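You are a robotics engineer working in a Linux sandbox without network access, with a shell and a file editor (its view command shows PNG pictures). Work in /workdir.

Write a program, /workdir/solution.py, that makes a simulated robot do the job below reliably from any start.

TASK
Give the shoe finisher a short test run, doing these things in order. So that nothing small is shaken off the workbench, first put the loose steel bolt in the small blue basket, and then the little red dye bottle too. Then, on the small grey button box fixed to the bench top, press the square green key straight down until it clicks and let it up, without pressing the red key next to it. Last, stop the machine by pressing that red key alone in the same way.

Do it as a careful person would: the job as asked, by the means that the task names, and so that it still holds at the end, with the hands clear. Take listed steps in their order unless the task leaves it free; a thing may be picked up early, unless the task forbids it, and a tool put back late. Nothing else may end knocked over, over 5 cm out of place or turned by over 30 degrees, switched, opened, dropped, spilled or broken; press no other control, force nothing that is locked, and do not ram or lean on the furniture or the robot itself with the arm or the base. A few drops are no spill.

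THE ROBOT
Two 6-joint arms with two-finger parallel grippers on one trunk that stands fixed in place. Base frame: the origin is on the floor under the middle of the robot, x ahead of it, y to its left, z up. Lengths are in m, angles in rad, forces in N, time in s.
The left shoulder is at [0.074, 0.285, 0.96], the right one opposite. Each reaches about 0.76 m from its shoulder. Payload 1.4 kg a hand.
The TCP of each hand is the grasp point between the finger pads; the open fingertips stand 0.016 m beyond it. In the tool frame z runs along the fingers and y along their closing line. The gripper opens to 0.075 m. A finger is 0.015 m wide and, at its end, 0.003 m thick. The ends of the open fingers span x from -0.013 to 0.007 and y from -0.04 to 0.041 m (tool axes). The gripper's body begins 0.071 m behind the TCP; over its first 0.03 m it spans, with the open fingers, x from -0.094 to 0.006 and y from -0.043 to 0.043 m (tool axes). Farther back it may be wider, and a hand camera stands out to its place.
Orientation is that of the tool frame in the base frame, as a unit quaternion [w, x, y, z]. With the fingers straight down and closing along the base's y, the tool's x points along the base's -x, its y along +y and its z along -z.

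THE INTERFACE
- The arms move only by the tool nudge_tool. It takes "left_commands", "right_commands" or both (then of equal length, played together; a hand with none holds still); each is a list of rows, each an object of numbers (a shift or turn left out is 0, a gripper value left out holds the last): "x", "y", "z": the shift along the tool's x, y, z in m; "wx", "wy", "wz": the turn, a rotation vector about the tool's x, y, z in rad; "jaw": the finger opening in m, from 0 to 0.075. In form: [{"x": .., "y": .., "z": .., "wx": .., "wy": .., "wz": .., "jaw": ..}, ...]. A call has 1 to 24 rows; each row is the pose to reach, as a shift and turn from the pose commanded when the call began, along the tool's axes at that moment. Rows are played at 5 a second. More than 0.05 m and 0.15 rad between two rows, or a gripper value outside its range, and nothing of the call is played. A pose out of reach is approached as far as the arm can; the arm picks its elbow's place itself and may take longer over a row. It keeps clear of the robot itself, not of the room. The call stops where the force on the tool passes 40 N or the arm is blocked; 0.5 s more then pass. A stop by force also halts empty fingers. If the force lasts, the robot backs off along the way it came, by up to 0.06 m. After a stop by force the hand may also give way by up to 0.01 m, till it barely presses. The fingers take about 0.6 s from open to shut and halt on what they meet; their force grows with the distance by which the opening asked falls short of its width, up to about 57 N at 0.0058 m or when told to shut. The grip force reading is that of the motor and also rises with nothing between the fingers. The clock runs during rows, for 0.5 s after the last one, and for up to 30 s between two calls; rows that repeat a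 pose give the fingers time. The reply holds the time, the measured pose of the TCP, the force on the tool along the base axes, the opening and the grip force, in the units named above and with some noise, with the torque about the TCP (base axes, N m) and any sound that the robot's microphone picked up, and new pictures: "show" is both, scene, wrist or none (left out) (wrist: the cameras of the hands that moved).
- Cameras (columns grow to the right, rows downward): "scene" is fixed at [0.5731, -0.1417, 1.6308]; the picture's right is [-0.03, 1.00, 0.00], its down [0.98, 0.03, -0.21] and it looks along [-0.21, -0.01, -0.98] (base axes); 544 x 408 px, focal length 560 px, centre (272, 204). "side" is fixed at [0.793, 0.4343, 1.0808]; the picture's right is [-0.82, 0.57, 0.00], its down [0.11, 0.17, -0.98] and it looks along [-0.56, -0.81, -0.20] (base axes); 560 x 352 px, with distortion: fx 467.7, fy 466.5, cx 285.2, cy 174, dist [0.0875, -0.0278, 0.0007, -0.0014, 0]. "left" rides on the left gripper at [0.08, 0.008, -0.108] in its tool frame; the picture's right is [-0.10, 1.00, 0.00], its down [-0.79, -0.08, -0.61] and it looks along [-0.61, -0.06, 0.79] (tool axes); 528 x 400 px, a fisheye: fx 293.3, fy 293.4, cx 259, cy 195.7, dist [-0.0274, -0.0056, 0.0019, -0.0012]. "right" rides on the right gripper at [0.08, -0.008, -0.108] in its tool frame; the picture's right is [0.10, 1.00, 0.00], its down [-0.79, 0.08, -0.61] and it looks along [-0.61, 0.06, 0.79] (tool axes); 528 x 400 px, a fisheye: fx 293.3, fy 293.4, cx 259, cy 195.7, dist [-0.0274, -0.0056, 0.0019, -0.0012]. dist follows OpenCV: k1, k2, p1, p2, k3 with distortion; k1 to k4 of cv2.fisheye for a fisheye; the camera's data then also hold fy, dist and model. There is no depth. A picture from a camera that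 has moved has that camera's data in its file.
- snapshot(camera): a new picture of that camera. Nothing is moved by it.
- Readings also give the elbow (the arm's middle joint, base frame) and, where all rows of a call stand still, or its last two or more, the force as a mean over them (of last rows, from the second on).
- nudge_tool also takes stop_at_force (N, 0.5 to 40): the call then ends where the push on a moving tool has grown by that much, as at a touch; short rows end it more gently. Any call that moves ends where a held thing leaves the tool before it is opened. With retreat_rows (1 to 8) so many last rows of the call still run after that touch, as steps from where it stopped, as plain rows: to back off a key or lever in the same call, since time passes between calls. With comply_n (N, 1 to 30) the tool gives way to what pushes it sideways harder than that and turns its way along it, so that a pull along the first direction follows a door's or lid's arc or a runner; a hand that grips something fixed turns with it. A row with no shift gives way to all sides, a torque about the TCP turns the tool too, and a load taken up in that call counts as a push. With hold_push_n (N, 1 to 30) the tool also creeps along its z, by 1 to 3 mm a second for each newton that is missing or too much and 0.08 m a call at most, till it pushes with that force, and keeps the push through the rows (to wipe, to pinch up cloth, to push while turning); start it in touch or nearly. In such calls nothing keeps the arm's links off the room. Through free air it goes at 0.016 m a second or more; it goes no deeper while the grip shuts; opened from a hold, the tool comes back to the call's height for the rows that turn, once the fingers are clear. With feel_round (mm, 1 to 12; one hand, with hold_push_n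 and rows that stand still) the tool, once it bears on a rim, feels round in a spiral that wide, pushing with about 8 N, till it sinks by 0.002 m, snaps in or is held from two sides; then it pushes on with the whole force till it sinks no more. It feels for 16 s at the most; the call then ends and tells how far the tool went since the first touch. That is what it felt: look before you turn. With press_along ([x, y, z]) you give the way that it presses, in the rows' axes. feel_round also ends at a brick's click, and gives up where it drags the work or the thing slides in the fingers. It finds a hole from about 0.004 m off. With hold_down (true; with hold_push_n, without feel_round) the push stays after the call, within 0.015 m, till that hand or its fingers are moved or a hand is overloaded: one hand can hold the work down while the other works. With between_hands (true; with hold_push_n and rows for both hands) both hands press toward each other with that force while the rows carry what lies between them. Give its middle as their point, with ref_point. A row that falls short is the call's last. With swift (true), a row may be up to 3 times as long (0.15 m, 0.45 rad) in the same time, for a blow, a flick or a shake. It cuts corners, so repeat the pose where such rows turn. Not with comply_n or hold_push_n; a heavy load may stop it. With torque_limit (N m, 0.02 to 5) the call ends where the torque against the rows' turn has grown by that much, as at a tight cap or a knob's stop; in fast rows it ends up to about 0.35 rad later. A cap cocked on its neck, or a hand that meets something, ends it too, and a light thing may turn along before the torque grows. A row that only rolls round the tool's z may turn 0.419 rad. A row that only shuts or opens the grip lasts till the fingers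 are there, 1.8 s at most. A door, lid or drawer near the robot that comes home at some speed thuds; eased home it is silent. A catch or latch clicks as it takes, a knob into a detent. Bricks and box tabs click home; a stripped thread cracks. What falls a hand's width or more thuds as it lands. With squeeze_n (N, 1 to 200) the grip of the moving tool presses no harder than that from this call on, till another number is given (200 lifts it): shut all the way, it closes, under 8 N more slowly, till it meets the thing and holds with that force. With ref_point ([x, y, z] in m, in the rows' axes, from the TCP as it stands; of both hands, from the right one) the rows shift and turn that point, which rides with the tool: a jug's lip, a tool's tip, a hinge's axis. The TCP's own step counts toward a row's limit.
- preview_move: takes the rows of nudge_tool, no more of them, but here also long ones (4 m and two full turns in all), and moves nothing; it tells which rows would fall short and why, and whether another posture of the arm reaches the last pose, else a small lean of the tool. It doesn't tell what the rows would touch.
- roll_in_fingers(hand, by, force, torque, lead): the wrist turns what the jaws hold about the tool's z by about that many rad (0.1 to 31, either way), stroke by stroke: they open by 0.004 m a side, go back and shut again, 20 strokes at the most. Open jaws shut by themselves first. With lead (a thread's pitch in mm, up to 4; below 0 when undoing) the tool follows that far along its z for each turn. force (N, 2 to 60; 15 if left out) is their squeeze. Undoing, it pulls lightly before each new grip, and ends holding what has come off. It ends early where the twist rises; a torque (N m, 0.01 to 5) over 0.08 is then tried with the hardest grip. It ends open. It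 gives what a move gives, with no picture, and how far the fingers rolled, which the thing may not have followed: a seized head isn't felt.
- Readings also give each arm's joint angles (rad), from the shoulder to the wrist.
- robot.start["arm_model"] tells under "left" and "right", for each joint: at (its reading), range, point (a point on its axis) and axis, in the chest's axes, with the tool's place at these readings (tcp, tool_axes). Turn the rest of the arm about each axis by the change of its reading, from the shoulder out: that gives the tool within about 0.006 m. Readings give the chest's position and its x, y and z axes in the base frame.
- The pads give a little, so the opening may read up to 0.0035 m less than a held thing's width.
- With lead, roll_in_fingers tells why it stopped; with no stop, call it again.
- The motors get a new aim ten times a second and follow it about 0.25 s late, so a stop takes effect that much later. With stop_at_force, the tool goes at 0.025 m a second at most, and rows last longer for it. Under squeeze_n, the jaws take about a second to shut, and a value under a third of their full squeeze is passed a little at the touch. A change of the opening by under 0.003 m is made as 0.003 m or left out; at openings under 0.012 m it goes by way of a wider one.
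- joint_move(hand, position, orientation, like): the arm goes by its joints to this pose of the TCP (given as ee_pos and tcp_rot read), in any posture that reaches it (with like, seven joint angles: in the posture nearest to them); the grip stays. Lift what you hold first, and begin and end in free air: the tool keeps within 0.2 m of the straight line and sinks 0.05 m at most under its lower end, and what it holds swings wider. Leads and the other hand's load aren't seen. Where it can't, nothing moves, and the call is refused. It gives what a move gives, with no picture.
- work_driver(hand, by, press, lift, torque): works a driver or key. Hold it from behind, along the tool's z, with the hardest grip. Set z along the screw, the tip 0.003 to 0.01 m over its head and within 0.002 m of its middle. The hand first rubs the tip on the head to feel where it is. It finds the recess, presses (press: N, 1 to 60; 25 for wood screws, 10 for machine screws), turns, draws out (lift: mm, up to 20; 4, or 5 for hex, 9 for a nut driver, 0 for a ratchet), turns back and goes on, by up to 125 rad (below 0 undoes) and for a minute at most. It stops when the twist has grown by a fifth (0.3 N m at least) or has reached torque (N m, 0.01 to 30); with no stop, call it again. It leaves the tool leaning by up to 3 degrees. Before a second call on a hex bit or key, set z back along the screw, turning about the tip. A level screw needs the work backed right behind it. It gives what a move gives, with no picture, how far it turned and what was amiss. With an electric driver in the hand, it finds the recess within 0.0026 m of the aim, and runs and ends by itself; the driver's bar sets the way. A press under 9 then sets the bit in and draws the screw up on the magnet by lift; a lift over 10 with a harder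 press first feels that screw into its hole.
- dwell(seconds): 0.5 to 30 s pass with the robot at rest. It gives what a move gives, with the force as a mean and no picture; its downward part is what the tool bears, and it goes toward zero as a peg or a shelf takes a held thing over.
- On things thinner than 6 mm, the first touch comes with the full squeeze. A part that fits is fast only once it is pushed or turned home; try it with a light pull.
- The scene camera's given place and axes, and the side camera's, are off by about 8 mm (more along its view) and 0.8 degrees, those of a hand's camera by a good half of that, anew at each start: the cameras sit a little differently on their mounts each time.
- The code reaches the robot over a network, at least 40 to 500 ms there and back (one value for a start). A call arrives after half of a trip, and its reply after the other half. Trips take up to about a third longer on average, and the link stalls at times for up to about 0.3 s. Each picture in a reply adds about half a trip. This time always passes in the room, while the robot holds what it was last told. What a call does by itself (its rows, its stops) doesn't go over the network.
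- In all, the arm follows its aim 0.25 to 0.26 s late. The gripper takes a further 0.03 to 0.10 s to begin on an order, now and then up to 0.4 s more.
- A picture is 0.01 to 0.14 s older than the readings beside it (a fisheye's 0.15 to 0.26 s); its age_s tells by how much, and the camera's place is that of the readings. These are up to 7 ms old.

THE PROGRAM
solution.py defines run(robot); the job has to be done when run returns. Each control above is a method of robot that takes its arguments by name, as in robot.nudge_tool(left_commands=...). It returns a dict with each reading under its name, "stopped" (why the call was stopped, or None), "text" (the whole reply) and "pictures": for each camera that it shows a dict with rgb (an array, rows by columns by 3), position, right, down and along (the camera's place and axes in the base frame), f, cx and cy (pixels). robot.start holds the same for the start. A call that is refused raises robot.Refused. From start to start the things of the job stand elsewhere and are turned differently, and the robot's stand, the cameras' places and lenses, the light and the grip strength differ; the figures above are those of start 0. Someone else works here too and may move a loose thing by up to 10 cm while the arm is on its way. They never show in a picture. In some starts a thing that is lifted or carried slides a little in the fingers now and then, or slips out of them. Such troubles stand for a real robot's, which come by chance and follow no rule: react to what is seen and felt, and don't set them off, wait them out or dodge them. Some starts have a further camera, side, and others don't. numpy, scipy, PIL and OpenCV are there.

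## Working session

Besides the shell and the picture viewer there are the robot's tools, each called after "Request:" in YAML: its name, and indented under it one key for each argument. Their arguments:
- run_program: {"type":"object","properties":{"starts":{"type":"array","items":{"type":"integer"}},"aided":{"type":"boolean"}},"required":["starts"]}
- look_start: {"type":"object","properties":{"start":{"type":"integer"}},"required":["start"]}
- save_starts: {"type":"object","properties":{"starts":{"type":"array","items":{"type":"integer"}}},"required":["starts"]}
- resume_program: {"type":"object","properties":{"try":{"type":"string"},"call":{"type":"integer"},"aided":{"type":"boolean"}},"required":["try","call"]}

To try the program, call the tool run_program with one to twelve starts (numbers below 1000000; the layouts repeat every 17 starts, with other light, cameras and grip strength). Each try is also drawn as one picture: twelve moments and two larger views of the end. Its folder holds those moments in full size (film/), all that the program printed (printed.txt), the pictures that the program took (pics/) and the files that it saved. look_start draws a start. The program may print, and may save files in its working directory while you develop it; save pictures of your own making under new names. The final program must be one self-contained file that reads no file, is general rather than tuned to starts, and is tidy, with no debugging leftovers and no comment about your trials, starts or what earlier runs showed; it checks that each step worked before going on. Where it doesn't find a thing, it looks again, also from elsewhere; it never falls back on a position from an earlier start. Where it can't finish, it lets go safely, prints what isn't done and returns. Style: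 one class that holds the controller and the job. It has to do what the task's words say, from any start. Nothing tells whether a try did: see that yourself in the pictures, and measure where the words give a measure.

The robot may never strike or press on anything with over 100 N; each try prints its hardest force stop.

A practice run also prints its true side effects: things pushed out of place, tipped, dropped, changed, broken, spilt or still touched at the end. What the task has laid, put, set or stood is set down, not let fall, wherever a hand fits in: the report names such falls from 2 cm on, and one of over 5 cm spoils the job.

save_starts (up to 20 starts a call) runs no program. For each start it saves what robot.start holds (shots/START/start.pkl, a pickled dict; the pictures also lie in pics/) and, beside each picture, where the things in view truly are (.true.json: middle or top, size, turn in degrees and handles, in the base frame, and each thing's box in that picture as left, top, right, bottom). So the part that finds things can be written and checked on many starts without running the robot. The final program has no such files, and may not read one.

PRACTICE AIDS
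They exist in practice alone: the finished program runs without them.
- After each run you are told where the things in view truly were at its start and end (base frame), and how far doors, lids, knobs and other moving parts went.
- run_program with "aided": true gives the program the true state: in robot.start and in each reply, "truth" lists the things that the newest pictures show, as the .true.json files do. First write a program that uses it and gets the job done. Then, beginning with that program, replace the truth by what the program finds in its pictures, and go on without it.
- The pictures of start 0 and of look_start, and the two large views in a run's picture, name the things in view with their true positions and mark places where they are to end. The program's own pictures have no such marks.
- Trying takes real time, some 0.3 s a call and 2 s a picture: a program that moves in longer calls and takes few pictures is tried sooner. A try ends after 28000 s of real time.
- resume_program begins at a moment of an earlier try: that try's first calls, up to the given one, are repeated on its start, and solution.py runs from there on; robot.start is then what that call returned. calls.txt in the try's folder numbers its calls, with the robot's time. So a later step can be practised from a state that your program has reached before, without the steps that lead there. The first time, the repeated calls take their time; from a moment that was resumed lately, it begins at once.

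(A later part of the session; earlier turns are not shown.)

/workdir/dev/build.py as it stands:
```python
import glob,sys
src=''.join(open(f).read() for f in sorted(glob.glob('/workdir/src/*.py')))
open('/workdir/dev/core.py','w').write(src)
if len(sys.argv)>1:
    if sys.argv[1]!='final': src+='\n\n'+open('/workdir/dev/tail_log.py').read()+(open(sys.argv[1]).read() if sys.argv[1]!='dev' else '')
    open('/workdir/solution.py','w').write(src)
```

Request:
run_program:
  starts: [201,202,203,204,205,206,207,208,209,210,211,212]

```text
start 201: the program ran to its end; ended at 155 s after 91 calls; force stops 0; side effects: none; picture: runs/035_start201/film.png
truly, at the start (base frame, m): bolt middle [0.392, 0.236, 0.746], turned -15.0 degrees; small basket middle [0.506, 0.011, 0.777], turned -34.0 degrees; small dye bottle middle [0.57, 0.314, 0.776], turned 90.0 degrees; green bench button middle [0.659, 0.007, 0.793], slid to -0.0 (shut 0.0, open 0.005); red bench button middle [0.659, -0.047, 0.793], slid to -0.0 (shut 0.0, open 0.005); bottle cap middle [0.57, 0.314, 0.808], turned 90.0 degrees
truly, at the end (base frame, m): bolt middle [0.519, 0.029, 0.75], turned -9.0 degrees; small basket middle [0.508, 0.014, 0.777], turned -28.0 degrees; small dye bottle middle [0.5, -0.015, 0.78], turned -2.0 degrees; green bench button middle [0.659, 0.007, 0.793], slid to -0.0 (shut 0.0, open 0.005); red bench button middle [0.659, -0.047, 0.793], slid to -0.0 (shut 0.0, open 0.005)
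truly, parts that move: green bench button slides from 0 (shut) to 5 (open) mm: -0 at the start, -0 to 5 on the way, -0 at the end; red bench button slides from 0 (shut) to 5 (open) mm: -0 at the start, -0 to 5 on the way, -0 at the end; top narrow drawer slides from 0 (shut) to 270 (open) mm: 0 at the start, 0 to 0 on the way, 0 at the end; red isolator switch turns from 0 (shut) to 90 (open) degrees: 90 at the start, 90 to 90 on the way, 90 at the end; second narrow drawer slides from 0 (shut) to 270 (open) mm: 0 at the start, 0 to 0 on the way, 0 at the end; sole heel turns from 0 (shut) to 50 (open) degrees: 0 at the start, 0 to 0 on the way, 0 at the end; sole waist turns from 0 (shut) to 50 (open) degrees: -0 at the start, -0 to -0 on the way, -0 at the end; sole ball turns from 0 (shut) to 50 (open) degrees: 0 at the start, 0 to 0 on the way, 0 at the end

start 202: the program ran to its end; ended at 145 s after 90 calls; force stops 0; side effects: none; picture: runs/035_start202/film.png
truly, at the start (base frame, m): bolt middle [0.469, -0.061, 0.746], turned -18.0 degrees; small basket middle [0.533, -0.111, 0.777], turned -1.0 degrees; small dye bottle middle [0.485, 0.03, 0.776], turned 90.0 degrees; green bench button middle [0.609, -0.093, 0.793], slid to -0.0 (shut 0.0, open 0.005); red bench button middle [0.609, -0.147, 0.793], slid to -0.0 (shut 0.0, open 0.005); bottle cap middle [0.485, 0.03, 0.808], turned 90.0 degrees; red isolator switch middle [0.645, -0.249, 0.84], turned to 90.0 degrees (shut 0.0, open 90.0); top narrow drawer middle [0.451, -0.145, 0.601], slid to 0.0 (shut 0.0, open 0.27)
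truly, at the end (base frame, m): bolt middle [0.538, -0.135, 0.75], turned -10.0 degrees; small basket middle [0.527, -0.11, 0.777], turned -1.0 degrees; small dye bottle middle [0.533, -0.084, 0.78], turned 78.0 degrees; green bench button middle [0.609, -0.093, 0.793], slid to -0.0 (shut 0.0, open 0.005); red bench button middle [0.609, -0.147, 0.793], slid to -0.0 (shut 0.0, open 0.005)
truly, parts that move: green bench button slides from 0 (shut) to 5 (open) mm: -0 at the start, -0 to 5 on the way, -0 at the end; red bench button slides from 0 (shut) to 5 (open) mm: -0 at the start, -0 to 5 on the way, -0 at the end; red isolator switch turns from 0 (shut) to 90 (open) degrees: 90 at the start, 90 to 90 on the way, 90 at the end; top narrow drawer slides from 0 (shut) to 270 (open) mm: 0 at the start, 0 to 0 on the way, 0 at the end; sole heel turns from 0 (shut) to 50 (open) degrees: 0 at the start, 0 to 0 on the way, 0 at the end; sole waist turns from 0 (shut) to 50 (open) degrees: -0 at the start, -0 to -0 on the way, -0 at the end; second narrow drawer slides from 0 (shut) to 270 (open) mm: 0 at the start, 0 to 0 on the way, 0 at the end; small spray bottle trigger turns from 0 (shut) to 20 (open) degrees: -0 at the start, -0 to -0 on the way, -0 at the end

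start 203: the program ran to its end; ended at 166 s after 91 calls; force stops 0; side effects: none; picture: runs/035_start203/film.png
truly, at the start (base frame, m): bolt middle [0.328, 0.044, 0.746], turned 142.0 degrees; small basket middle [0.457, -0.112, 0.777], turned 141.0 degrees; small dye bottle middle [0.513, 0.08, 0.776], turned 90.0 degrees; green bench button middle [0.559, -0.043, 0.793], slid to -0.0 (shut 0.0, open 0.005); red bench button middle [0.559, -0.097, 0.793], slid to -0.0 (shut 0.0, open 0.005); bottle cap middle [0.513, 0.08, 0.808], turned 90.0 degrees; red isolator switch middle [0.595, -0.199, 0.84], turned to 90.0 degrees (shut 0.0, open 90.0); top narrow drawer middle [0.401, -0.095, 0.601], slid to 0.0 (shut 0.0, open 0.27); shoe finisher plug middle [0.695, -0.205, 0.85], turned -180.0 degrees
truly, at the end (base frame, m): bolt middle [0.48, -0.096, 0.75], turned -129.0 degrees; small basket middle [0.457, -0.112, 0.777], turned 141.0 degrees; small dye bottle middle [0.457, -0.118, 0.78], turned 24.0 degrees; green bench button middle [0.559, -0.043, 0.793], slid to -0.0 (shut 0.0, open 0.005); red bench button middle [0.559, -0.097, 0.793], slid to -0.0 (shut 0.0, open 0.005); bottle cap middle [0.457, -0.118, 0.812], turned 24.0 degrees; polish tin lid middle [0.595, 0.39, 0.756], turned -90.0 degrees; polish tin middle [0.595, 0.39, 0.749], turned -90.0 degrees; scouring sponge middle [0.605, 0.495, 0.756]
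truly, parts that move: green bench button slides from 0 (shut) to 5 (open) mm: -0 at the start, -0 to 5 on the way, -0 at the end; red bench button slides from 0 (shut) to 5 (open) mm: -0 at the start, -0 to 5 on the way, -0 at the end; red isolator switch turns from 0 (shut) to 90 (open) degrees: 90 at the start, 90 to 90 on the way, 90 at the end; top narrow drawer slides from 0 (shut) to 270 (open) mm: 0 at the start, 0 to 0 on the way, 0 at the end; sole heel turns from 0 (shut) to 50 (open) degrees: 0 at the start, 0 to 0 on the way, 0 at the end; sole waist turns from 0 (shut) to 50 (open) degrees: -0 at the start, -0 to -0 on the way, -0 at the end; sole ball turns from 0 (shut) to 50 (open) degrees: 0 at the start, 0 to 0 on the way, 0 at the end; small spray bottle trigger turns from 0 (shut) to 20 (open) degrees: -0 at the start, -0 to -0 on the way, -0 at the end

start 204: the program ran to its end; ended at 162 s after 98 calls; force stops 0; side effects: none; picture: runs/035_start204/film.png
truly, at the start (base frame, m): bolt middle [0.468, -0.122, 0.746], turned 93.0 degrees; small basket middle [0.415, -0.241, 0.777], turned -107.0 degrees; small dye bottle middle [0.52, -0.064, 0.776], turned 90.0 degrees; green bench button middle [0.609, -0.093, 0.793], slid to -0.0 (shut 0.0, open 0.005); red bench button middle [0.609, -0.147, 0.793], slid to -0.0 (shut 0.0, open 0.005); bottle cap middle [0.52, -0.064, 0.808], turned 90.0 degrees; red isolator switch middle [0.645, -0.249, 0.84], turned to 90.0 degrees (shut 0.0, open 90.0); top narrow drawer middle [0.451, -0.145, 0.601], slid to 0.0 (shut 0.0, open 0.27); shoe finisher plug middle [0.745, -0.255, 0.85], turned -180.0 degrees
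truly, at the end (base frame, m): bolt middle [0.39, -0.234, 0.75], turned 79.0 degrees; small basket middle [0.415, -0.244, 0.777], turned -108.0 degrees; small dye bottle middle [0.439, -0.253, 0.78], turned 158.0 degrees; green bench button middle [0.609, -0.093, 0.793], slid to -0.0 (shut 0.0, open 0.005); red bench button middle [0.609, -0.147, 0.793], slid to -0.0 (shut 0.0, open 0.005); bottle cap middle [0.439, -0.253, 0.812], turned 158.0 degrees
truly, parts that move: green bench button slides from 0 (shut) to 5 (open) mm: -0 at the start, -0 to 5 on the way, -0 at the end; red bench button slides from 0 (shut) to 5 (open) mm: -0 at the start, -0 to 5 on the way, -0 at the end; red isolator switch turns from 0 (shut) to 90 (open) degrees: 90 at the start, 90 to 90 on the way, 90 at the end; top narrow drawer slides from 0 (shut) to 270 (open) mm: 0 at the start, 0 to 0 on the way, 0 at the end; sole heel turns from 0 (shut) to 50 (open) degrees: 0 at the start, 0 to 0 on the way, 0 at the end; second narrow drawer slides from 0 (shut) to 270 (open) mm: 0 at the start, 0 to 0 on the way, 0 at the end; sole waist turns from 0 (shut) to 50 (open) degrees: -0 at the start, -0 to -0 on the way, -0 at the end; small spray bottle trigger turns from 0 (shut) to 20 (open) degrees: -0 at the start, -0 to -0 on the way, -0 at the end
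Trying again: the bolt is not where it was.

start 205: the program ran to its end; ended at 171 s after 88 calls; force stops 0; side effects: none; picture: runs/035_start205/film.png
truly, at the start (base frame, m): bolt middle [0.448, -0.034, 0.746], turned -47.0 degrees; small basket middle [0.381, -0.169, 0.777], turned -13.0 degrees; small dye bottle middle [0.449, 0.08, 0.776], turned 90.0 degrees; green bench button middle [0.609, -0.043, 0.793], slid to -0.0 (shut 0.0, open 0.005); red bench button middle [0.609, -0.097, 0.793], slid to -0.0 (shut 0.0, open 0.005); bottle cap middle [0.449, 0.08, 0.808], turned 90.0 degrees; red isolator switch middle [0.645, -0.199, 0.84], turned to 90.0 degrees (shut 0.0, open 90.0); top narrow drawer middle [0.451, -0.095, 0.601], slid to 0.0 (shut 0.0, open 0.27)
truly, at the end (base frame, m): bolt middle [0.376, -0.191, 0.75], turned -24.0 degrees; small basket middle [0.386, -0.169, 0.777], turned -17.0 degrees; small dye bottle middle [0.394, -0.142, 0.78], turned 18.0 degrees; green bench button middle [0.609, -0.043, 0.793], slid to -0.0 (shut 0.0, open 0.005); red bench button middle [0.609, -0.097, 0.793], slid to -0.0 (shut 0.0, open 0.005); bottle cap middle [0.394, -0.142, 0.812], turned 18.0 degrees
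truly, parts that move: green bench button slides from 0 (shut) to 5 (open) mm: -0 at the start, -0 to 5 on the way, -0 at the end; red bench button slides from 0 (shut) to 5 (open) mm: -0 at the start, -0 to 5 on the way, -0 at the end; red isolator switch turns from 0 (shut) to 90 (open) degrees: 90 at the start, 90 to 90 on the way, 90 at the end; top narrow drawer slides from 0 (shut) to 270 (open) mm: 0 at the start, 0 to 0 on the way, 0 at the end; sole heel turns from 0 (shut) to 50 (open) degrees: 0 at the start, 0 to 0 on the way, 0 at the end; second narrow drawer slides from 0 (shut) to 270 (open) mm: 0 at the start, 0 to 0 on the way, 0 at the end; sole waist turns from 0 (shut) to 50 (open) degrees: -0 at the start, -0 to -0 on the way, -0 at the end; small spray bottle trigger turns from 0 (shut) to 20 (open) degrees: -0 at the start, -0 to -0 on the way, -0 at the end

start 206: the program ran to its end; ended at 182 s after 96 calls; force stops 0; side effects: none; picture: runs/035_start206/film.png
truly, at the start (base frame, m): bolt middle [0.522, 0.212, 0.746], turned -54.0 degrees; small basket middle [0.46, 0.112, 0.777], turned -107.0 degrees; small dye bottle middle [0.47, 0.26, 0.776], turned 90.0 degrees; green bench button middle [0.559, -0.043, 0.793], slid to -0.0 (shut 0.0, open 0.005); red bench button middle [0.559, -0.097, 0.793], slid to -0.0 (shut 0.0, open 0.005); bottle cap middle [0.47, 0.26, 0.808], turned 90.0 degrees; red isolator switch middle [0.595, -0.199, 0.84], turned to 90.0 degrees (shut 0.0, open 90.0); polish tin lid middle [0.595, 0.39, 0.756], turned -90.0 degrees; polish tin middle [0.595, 0.39, 0.749], turned -90.0 degrees; sanding block middle [0.64, 0.17, 0.755], turned 95.0 degrees; top narrow drawer middle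 [0.401, -0.095, 0.601], slid to 0.0 (shut 0.0, open 0.27)
truly, at the end (base frame, m): bolt middle [0.437, 0.115, 0.75], turned -116.0 degrees; small basket middle [0.46, 0.106, 0.777], turned -110.0 degrees; small dye bottle middle [0.481, 0.11, 0.78], turned 56.0 degrees; green bench button middle [0.559, -0.043, 0.793], slid to -0.0 (shut 0.0, open 0.005); red bench button middle [0.559, -0.097, 0.793], slid to -0.0 (shut 0.0, open 0.005); bottle cap middle [0.481, 0.11, 0.812], turned 56.0 degrees; polish tin lid middle [0.595, 0.39, 0.756], turned -90.0 degrees; polish tin middle [0.595, 0.39, 0.749], turned -90.0 degrees; scouring sponge middle [0.605, 0.495, 0.756]; red isolator switch middle [0.595, -0.199, 0.84], turned to 90.0 degrees (shut 0.0, open 90.0); horsehair shoe brush middle [0.588, 0.578, 0.76], turned -180.0 degrees
truly, parts that move: green bench button slides from 0 (shut) to 5 (open) mm: -0 at the start, -0 to 5 on the way, -0 at the end; red bench button slides from 0 (shut) to 5 (open) mm: -0 at the start, -0 to 5 on the way, -0 at the end; red isolator switch turns from 0 (shut) to 90 (open) degrees: 90 at the start, 90 to 90 on the way, 90 at the end; top narrow drawer slides from 0 (shut) to 270 (open) mm: 0 at the start, 0 to 0 on the way, 0 at the end; sole waist turns from 0 (shut) to 50 (open) degrees: -0 at the start, -0 to -0 on the way, -0 at the end; sole heel turns from 0 (shut) to 50 (open) degrees: 0 at the start, 0 to 0 on the way, 0 at the end; sole ball turns from 0 (shut) to 50 (open) degrees: 0 at the start, 0 to 0 on the way, 0 at the end; sole toe turns from 0 (shut) to 50 (open) degrees: -0 at the start, -0 to -0 on the way, -0 at the end

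start 207: the program ran to its end; ended at 161 s after 90 calls; force stops 0; side effects: none; picture: runs/035_start207/film.png
truly, at the start (base frame, m): bolt middle [0.488, -0.12, 0.746], turned -44.0 degrees; small basket middle [0.379, -0.093, 0.777], turned 98.0 degrees; small dye bottle middle [0.52, 0.056, 0.776], turned 90.0 degrees; green bench button middle [0.609, 0.007, 0.793], slid to -0.0 (shut 0.0, open 0.005); red bench button middle [0.609, -0.047, 0.793], slid to -0.0 (shut 0.0, open 0.005); bottle cap middle [0.52, 0.056, 0.808], turned 90.0 degrees
truly, at the end (base frame, m): bolt middle [0.352, -0.098, 0.75], turned -78.0 degrees; small basket middle [0.379, -0.093, 0.777], turned 98.0 degrees; small dye bottle middle [0.401, -0.094, 0.78], turned 34.0 degrees; green bench button middle [0.609, 0.007, 0.793], slid to -0.0 (shut 0.0, open 0.005); red bench button middle [0.609, -0.047, 0.793], slid to -0.0 (shut 0.0, open 0.005); bottle cap middle [0.401, -0.094, 0.812], turned 34.0 degrees
truly, parts that move: green bench button slides from 0 (shut) to 5 (open) mm: -0 at the start, -0 to 5 on the way, -0 at the end; red bench button slides from 0 (shut) to 5 (open) mm: -0 at the start, -0 to 5 on the way, -0 at the end; red isolator switch turns from 0 (shut) to 90 (open) degrees: 90 at the start, 90 to 90 on the way, 90 at the end; top narrow drawer slides from 0 (shut) to 270 (open) mm: 0 at the start, 0 to 0 on the way, 0 at the end; second narrow drawer slides from 0 (shut) to 270 (open) mm: 0 at the start, 0 to 0 on the way, 0 at the end; sole heel turns from 0 (shut) to 50 (open) degrees: 0 at the start, 0 to 0 on the way, 0 at the end; sole waist turns from 0 (shut) to 50 (open) degrees: -0 at the start, -0 to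 -0 on the way, -0 at the end; small spray bottle trigger turns from 0 (shut) to 20 (open) degrees: -0 at the start, -0 to -0 on the way, -0 at the end

start 208: the program ran to its end; ended at 156 s after 99 calls; force stops 0; side effects: none; picture: runs/035_start208/film.png
truly, at the start (base frame, m): bolt middle [0.472, 0.147, 0.746], turned 20.0 degrees; small basket middle [0.421, -0.147, 0.777], turned -121.0 degrees; small dye bottle middle [0.52, 0.157, 0.776], turned 90.0 degrees; green bench button middle [0.609, -0.093, 0.793], slid to -0.0 (shut 0.0, open 0.005); red bench button middle [0.609, -0.147, 0.793], slid to -0.0 (shut 0.0, open 0.005); red isolator switch middle [0.645, -0.249, 0.84], turned to 90.0 degrees (shut 0.0, open 90.0); bottle cap middle [0.52, 0.157, 0.808], turned 90.0 degrees; top narrow drawer middle [0.451, -0.145, 0.601], slid to 0.0 (shut 0.0, open 0.27); horsehair shoe brush middle [0.638, 0.528, 0.76], turned -180.0 degrees
truly, at the end (base frame, m): bolt middle [0.423, -0.154, 0.75], turned 42.0 degrees; small basket middle [0.421, -0.147, 0.777], turned -121.0 degrees; small dye bottle middle [0.394, -0.126, 0.78], turned 27.0 degrees; green bench button middle [0.609, -0.093, 0.793], slid to -0.0 (shut 0.0, open 0.005); red bench button middle [0.609, -0.147, 0.793], slid to -0.0 (shut 0.0, open 0.005); bottle cap middle [0.394, -0.126, 0.812], turned 27.0 degrees
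truly, parts that move: green bench button slides from 0 (shut) to 5 (open) mm: -0 at the start, -0 to 5 on the way, -0 at the end; red bench button slides from 0 (shut) to 5 (open) mm: -0 at the start, -0 to 5 on the way, -0 at the end; red isolator switch turns from 0 (shut) to 90 (open) degrees: 90 at the start, 90 to 90 on the way, 90 at the end; top narrow drawer slides from 0 (shut) to 270 (open) mm: 0 at the start, 0 to 0 on the way, 0 at the end; sole waist turns from 0 (shut) to 50 (open) degrees: -0 at the start, -0 to -0 on the way, -0 at the end; sole ball turns from 0 (shut) to 50 (open) degrees: 0 at the start, 0 to 0 on the way, 0 at the end; sole heel turns from 0 (shut) to 50 (open) degrees: 0 at the start, 0 to 0 on the way, 0 at the end; sole toe turns from 0 (shut) to 50 (open) degrees: -0 at the start, -0 to -0 on the way, -0 at the end

start 209: the program ran to its end; ended at 154 s after 95 calls; force stops 0; side effects: none; picture: runs/035_start209/film.png
truly, at the start (base frame, m): bolt middle [0.519, -0.095, 0.746], turned -40.0 degrees; small basket middle [0.438, -0.212, 0.777], turned -114.0 degrees; small dye bottle middle [0.52, 0.001, 0.776], turned 90.0 degrees; green bench button middle [0.609, -0.093, 0.793], slid to -0.0 (shut 0.0, open 0.005); red bench button middle [0.609, -0.147, 0.793], slid to -0.0 (shut 0.0, open 0.005); bottle cap middle [0.52, 0.001, 0.808], turned 90.0 degrees; red isolator switch middle [0.645, -0.249, 0.84], turned to 90.0 degrees (shut 0.0, open 90.0); top narrow drawer middle [0.451, -0.145, 0.601], slid to 0.0 (shut 0.0, open 0.27)
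truly, at the end (base frame, m): bolt middle [0.417, -0.203, 0.75], turned -118.0 degrees; small basket middle [0.438, -0.212, 0.777], turned -114.0 degrees; small dye bottle middle [0.466, -0.215, 0.78], turned 116.0 degrees; green bench button middle [0.609, -0.093, 0.793], slid to -0.0 (shut 0.0, open 0.005); red bench button middle [0.609, -0.147, 0.793], slid to -0.0 (shut 0.0, open 0.005); bottle cap middle [0.466, -0.215, 0.812], turned 116.0 degrees
truly, parts that move: green bench button slides from 0 (shut) to 5 (open) mm: -0 at the start, -0 to 5 on the way, -0 at the end; red bench button slides from 0 (shut) to 5 (open) mm: -0 at the start, -0 to 5 on the way, -0 at the end; red isolator switch turns from 0 (shut) to 90 (open) degrees: 90 at the start, 90 to 90 on the way, 90 at the end; top narrow drawer slides from 0 (shut) to 270 (open) mm: 0 at the start, 0 to 0 on the way, 0 at the end; sole heel turns from 0 (shut) to 50 (open) degrees: 0 at the start, 0 to 0 on the way, 0 at the end; sole waist turns from 0 (shut) to 50 (open) degrees: -0 at the start, -0 to -0 on the way, -0 at the end; second narrow drawer slides from 0 (shut) to 270 (open) mm: 0 at the start, 0 to 0 on the way, 0 at the end; small spray bottle trigger turns from 0 (shut) to 20 (open) degrees: -0 at the start, -0 to -0 on the way, -0 at the end

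start 210: the program ran to its end; ended at 168 s after 100 calls; force stops 0; side effects: none; picture: runs/035_start210/film.png
truly, at the start (base frame, m): bolt middle [0.415, 0.071, 0.746], turned -16.0 degrees; small basket middle [0.496, -0.108, 0.777], turned -117.0 degrees; small dye bottle middle [0.482, 0.13, 0.776], turned 90.0 degrees; green bench button middle [0.659, 0.007, 0.793], slid to -0.0 (shut 0.0, open 0.005); red bench button middle [0.659, -0.047, 0.793], slid to -0.0 (shut 0.0, open 0.005); bottle cap middle [0.482, 0.13, 0.808], turned 90.0 degrees; red isolator switch middle [0.695, -0.149, 0.84], turned to 90.0 degrees (shut 0.0, open 90.0)
truly, at the end (base frame, m): bolt middle [0.477, -0.094, 0.75], turned 72.0 degrees; small basket middle [0.497, -0.107, 0.777], turned -112.0 degrees; small dye bottle middle [0.513, -0.121, 0.78], turned 49.0 degrees; green bench button middle [0.659, 0.007, 0.793], slid to -0.0 (shut 0.0, open 0.005); red bench button middle [0.659, -0.047, 0.793], slid to -0.0 (shut 0.0, open 0.005); bottle cap middle [0.513, -0.121, 0.812], turned 49.0 degrees
truly, parts that move: green bench button slides from 0 (shut) to 5 (open) mm: -0 at the start, -0 to 5 on the way, -0 at the end; red bench button slides from 0 (shut) to 5 (open) mm: -0 at the start, -0 to 5 on the way, -0 at the end; red isolator switch turns from 0 (shut) to 90 (open) degrees: 90 at the start, 90 to 90 on the way, 90 at the end; top narrow drawer slides from 0 (shut) to 270 (open) mm: 0 at the start, 0 to 0 on the way, 0 at the end; second narrow drawer slides from 0 (shut) to 270 (open) mm: 0 at the start, 0 to 0 on the way, 0 at the end; sole heel turns from 0 (shut) to 50 (open) degrees: 0 at the start, 0 to 0 on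 the way, 0 at the end; sole waist turns from 0 (shut) to 50 (open) degrees: -0 at the start, -0 to -0 on the way, -0 at the end
Trying again: the bolt is not where it was.

start 211: the program ran to its end; ended at 152 s after 92 calls; force stops 0; side effects: none; picture: runs/035_start211/film.png
truly, at the start (base frame, m): bolt middle [0.402, 0.023, 0.746], turned -61.0 degrees; small basket middle [0.42, -0.125, 0.777], turned -142.0 degrees; small dye bottle middle [0.565, 0.08, 0.776], turned 90.0 degrees; green bench button middle [0.609, -0.043, 0.793], slid to -0.0 (shut 0.0, open 0.005); red bench button middle [0.609, -0.097, 0.793], slid to -0.0 (shut 0.0, open 0.005); bottle cap middle [0.565, 0.08, 0.808], turned 90.0 degrees; red isolator switch middle [0.645, -0.199, 0.84], turned to 90.0 degrees (shut 0.0, open 90.0); top narrow drawer middle [0.451, -0.095, 0.601], slid to 0.0 (shut 0.0, open 0.27)
truly, at the end (base frame, m): bolt middle [0.416, -0.105, 0.75], turned -129.0 degrees; small basket middle [0.421, -0.125, 0.777], turned -142.0 degrees; small dye bottle middle [0.439, -0.145, 0.78], turned 58.0 degrees; green bench button middle [0.609, -0.043, 0.793], slid to -0.0 (shut 0.0, open 0.005); red bench button middle [0.609, -0.097, 0.793], slid to -0.0 (shut 0.0, open 0.005); bottle cap middle [0.439, -0.145, 0.812], turned 58.0 degrees
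truly, parts that move: green bench button slides from 0 (shut) to 5 (open) mm: -0 at the start, -0 to 5 on the way, -0 at the end; red bench button slides from 0 (shut) to 5 (open) mm: -0 at the start, -0 to 5 on the way, -0 at the end; red isolator switch turns from 0 (shut) to 90 (open) degrees: 90 at the start, 90 to 90 on the way, 90 at the end; top narrow drawer slides from 0 (shut) to 270 (open) mm: 0 at the start, 0 to 0 on the way, 0 at the end; sole heel turns from 0 (shut) to 50 (open) degrees: 0 at the start, 0 to 0 on the way, 0 at the end; second narrow drawer slides from 0 (shut) to 270 (open) mm: 0 at the start, 0 to 0 on the way, 0 at the end; sole waist turns from 0 (shut) to 50 (open) degrees: -0 at the start, -0 to -0 on the way, -0 at the end; sole ball turns from 0 (shut) to 50 (open) degrees: 0 at the start, 0 to 0 on the way, 0 at the end

start 212: the program ran to its end; ended at 176 s after 96 calls; force stops 0; side effects: none; picture: runs/035_start212/film.png
truly, at the start (base frame, m): bolt middle [0.402, 0.219, 0.746], turned 140.0 degrees; small basket middle [0.544, 0.181, 0.777], turned 40.0 degrees; small dye bottle middle [0.52, 0.323, 0.776], turned 90.0 degrees; green bench button middle [0.609, 0.007, 0.793], slid to -0.0 (shut 0.0, open 0.005); red bench button middle [0.609, -0.047, 0.793], slid to -0.0 (shut 0.0, open 0.005); bottle cap middle [0.52, 0.323, 0.808], turned 90.0 degrees; red isolator switch middle [0.645, -0.149, 0.84], turned to 90.0 degrees (shut 0.0, open 90.0); top narrow drawer middle [0.451, -0.045, 0.601], slid to 0.0 (shut 0.0, open 0.27)
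truly, at the end (base frame, m): bolt middle [0.526, 0.201, 0.75], turned -152.0 degrees; small basket middle [0.539, 0.178, 0.777], turned 36.0 degrees; small dye bottle middle [0.546, 0.155, 0.78], turned 157.0 degrees; green bench button middle [0.609, 0.007, 0.793], slid to -0.0 (shut 0.0, open 0.005); red bench button middle [0.609, -0.047, 0.793], slid to -0.0 (shut 0.0, open 0.005)
truly, parts that move: green bench button slides from 0 (shut) to 5 (open) mm: -0 at the start, -0 to 5 on the way, -0 at the end; red bench button slides from 0 (shut) to 5 (open) mm: -0 at the start, -0 to 5 on the way, -0 at the end; red isolator switch turns from 0 (shut) to 90 (open) degrees: 90 at the start, 90 to 90 on the way, 90 at the end; top narrow drawer slides from 0 (shut) to 270 (open) mm: 0 at the start, 0 to 0 on the way, 0 at the end; sole waist turns from 0 (shut) to 50 (open) degrees: -0 at the start, -0 to -0 on the way, -0 at the end; sole heel turns from 0 (shut) to 50 (open) degrees: 0 at the start, 0 to 0 on the way, 0 at the end; sole ball turns from 0 (shut) to 50 (open) degrees: 0 at the start, 0 to 0 on the way, 0 at the end; second narrow drawer slides from 0 (shut) to 270 (open) mm: 0 at the start, 0 to 0 on the way, 0 at the end
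```

```bash
cd /workdir && ls runs/035_start201 && head -c 1200 runs/035_start201/calls.txt && echo && echo ---- && tail -n 12 runs/035_start201/calls.txt | cut -c1-260; for d in runs/034_start200 runs/035_start2*; do echo "== $d: $(cat $d/printed.txt | tr '\n' '|')"; done; cp solution.py /tmp/sol_check.py; python dev/build.py final; cmp solution.py /tmp/sol_check.py && echo same; grep -n "open(\|imwrite\|truth\|pickle\|np.save" solution.py
```

```text
calls.txt
film
film.png
pics
printed.txt
solution.py
1 2.6 s nudge_tool
2 5.8 s nudge_tool
3 5.9 s snapshot
4 9.5 s nudge_tool
5 9.6 s snapshot
6 13.4 s nudge_tool
7 16.7 s nudge_tool
8 16.8 s snapshot
9 22.1 s nudge_tool
10 25.3 s nudge_tool
11 25.4 s snapshot
12 28.4 s nudge_tool
13 28.4 s snapshot
14 30.1 s nudge_tool
15 30.2 s snapshot
16 32.2 s nudge_tool
17 33.6 s nudge_tool
18 33.6 s snapshot
19 35.7 s nudge_tool
20 38.1 s nudge_tool
21 39.9 s nudge_tool
22 39.9 s snapshot
23 44.6 s nudge_tool
24 44.7 s snapshot
25 46.9 s nudge_tool
26 46.9 s snapshot
27 49.1 s nudge_tool
28 49.1 s snapshot
29 51.0 s nudge_tool
30 51.1 s snapshot
31 52.6 s nudge_tool
32 54.9 s nudge_tool
33 56.5 s nudge_tool
34 58.3 s nudge_tool
35 58.3 s snapshot
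36 62.4 s nudge_tool
37 62.4 s snapshot
38 65.9 s nudge_tool
39 65.9 s snapshot
40 68.4 s nudge_tool
41 68.5 s snapshot
42 70.2 s nudge_tool
43 70.2 s snapshot
44 71.9 s nudge_tool
45 72.0 s snapshot
46 74.4 s nudge_tool
47 74.5 s snapshot
48 77.8 s nudge_tool
49 80.1 s nudge_tool
50 81.7 s nudge_tool
51 81.7 s snapshot
52 88.3 s nudge_tool
53 88.4 s snapshot
54 90.2 s nudge_tool
55 90.3 s snapshot
56 92.7 s nudge_tool
57 92.7 s snapshot
58 94.6 s nudge_tool
59 96.0 s nudge_tool
60 96.0 s snapshot
61
----
80 135.6 s nudge_tool
81 135.7 s snapshot
82 138.1 s nudge_tool
83 138.2 s snapshot
84 140.5 s nudge_tool
85 142.4 s nudge_tool
86 144.0 s nudge_tool
87 146.4 s nudge_tool
88 147.9 s nudge_tool
89 149.3 s nudge_tool
90 151.1 s nudge_tool
91 155.0 s nudge_tool
== runs/034_start200: 
== runs/035_start201: 
== runs/035_start202: 
== runs/035_start203: 
== runs/035_start204: Trying again: the bolt is not where it was.|
== runs/035_start205: 
== runs/035_start206: 
== runs/035_start207: 
== runs/035_start208: 
== runs/035_start209: 
== runs/035_start210: Trying again: the bolt is not where it was.|
== runs/035_start211: 
== runs/035_start212: 
same
```

View /workdir/runs/035_start210/film.png

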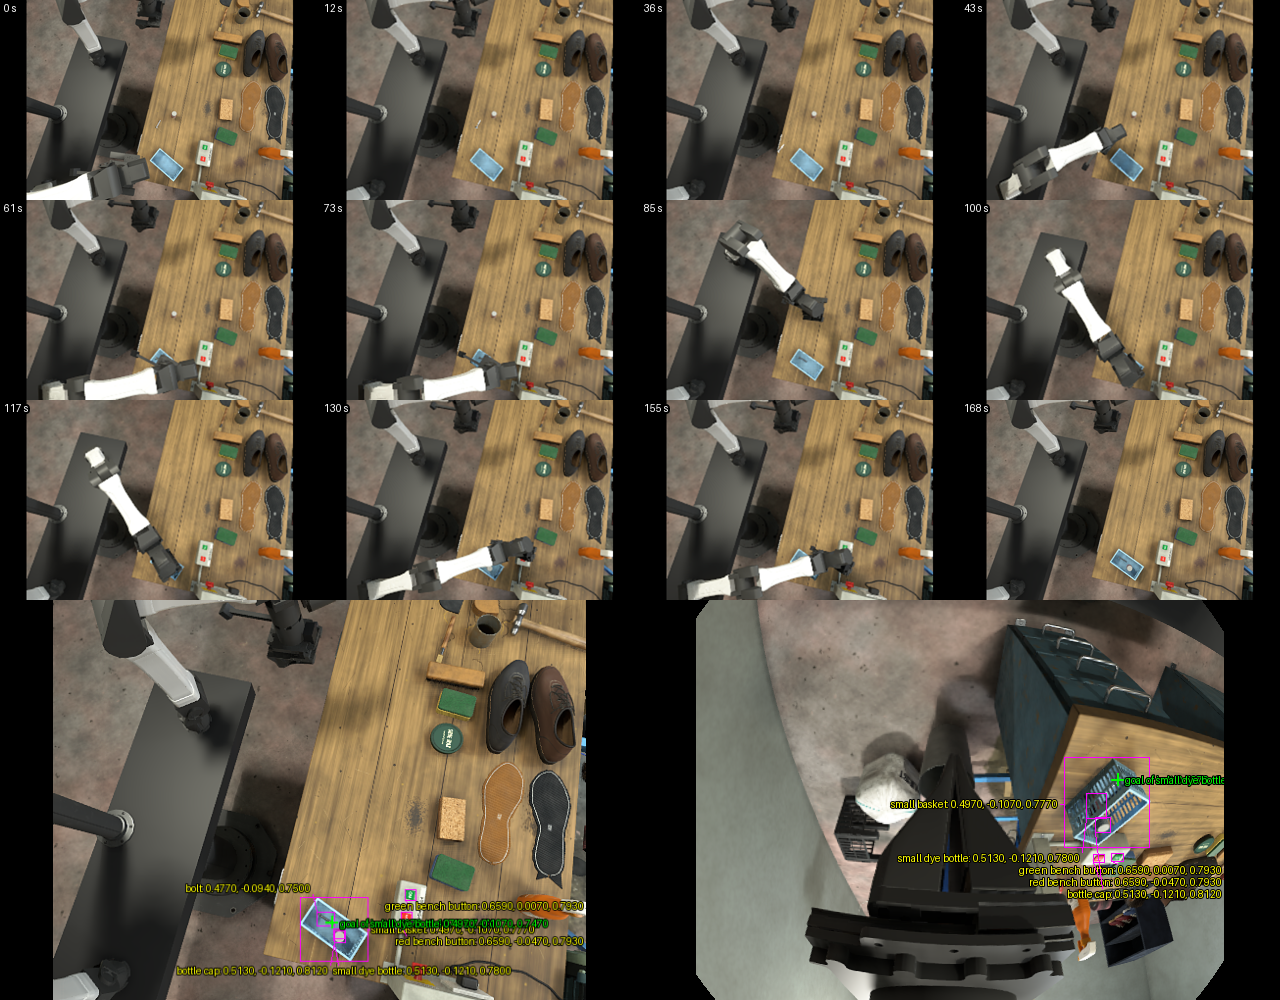

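View /workdir/runs/035_start204/film.png

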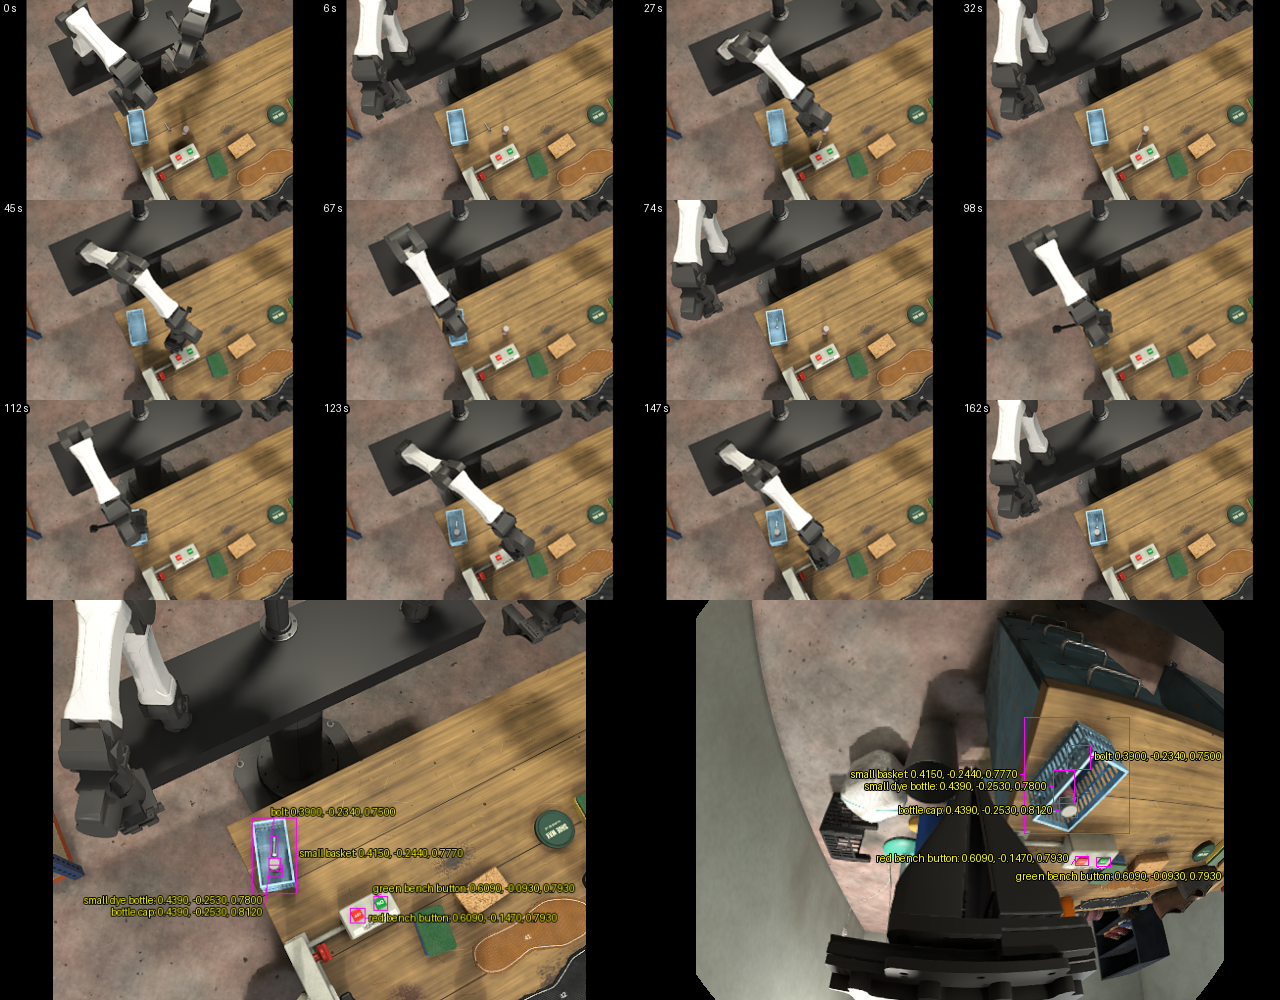

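```bash
cd /workdir && cmp solution.py runs/035_start212/solution.py && echo "solution.py is the tested file"; awk 'length>100' solution.py | wc -l
```

```text
solution.py is the tested file
0
```

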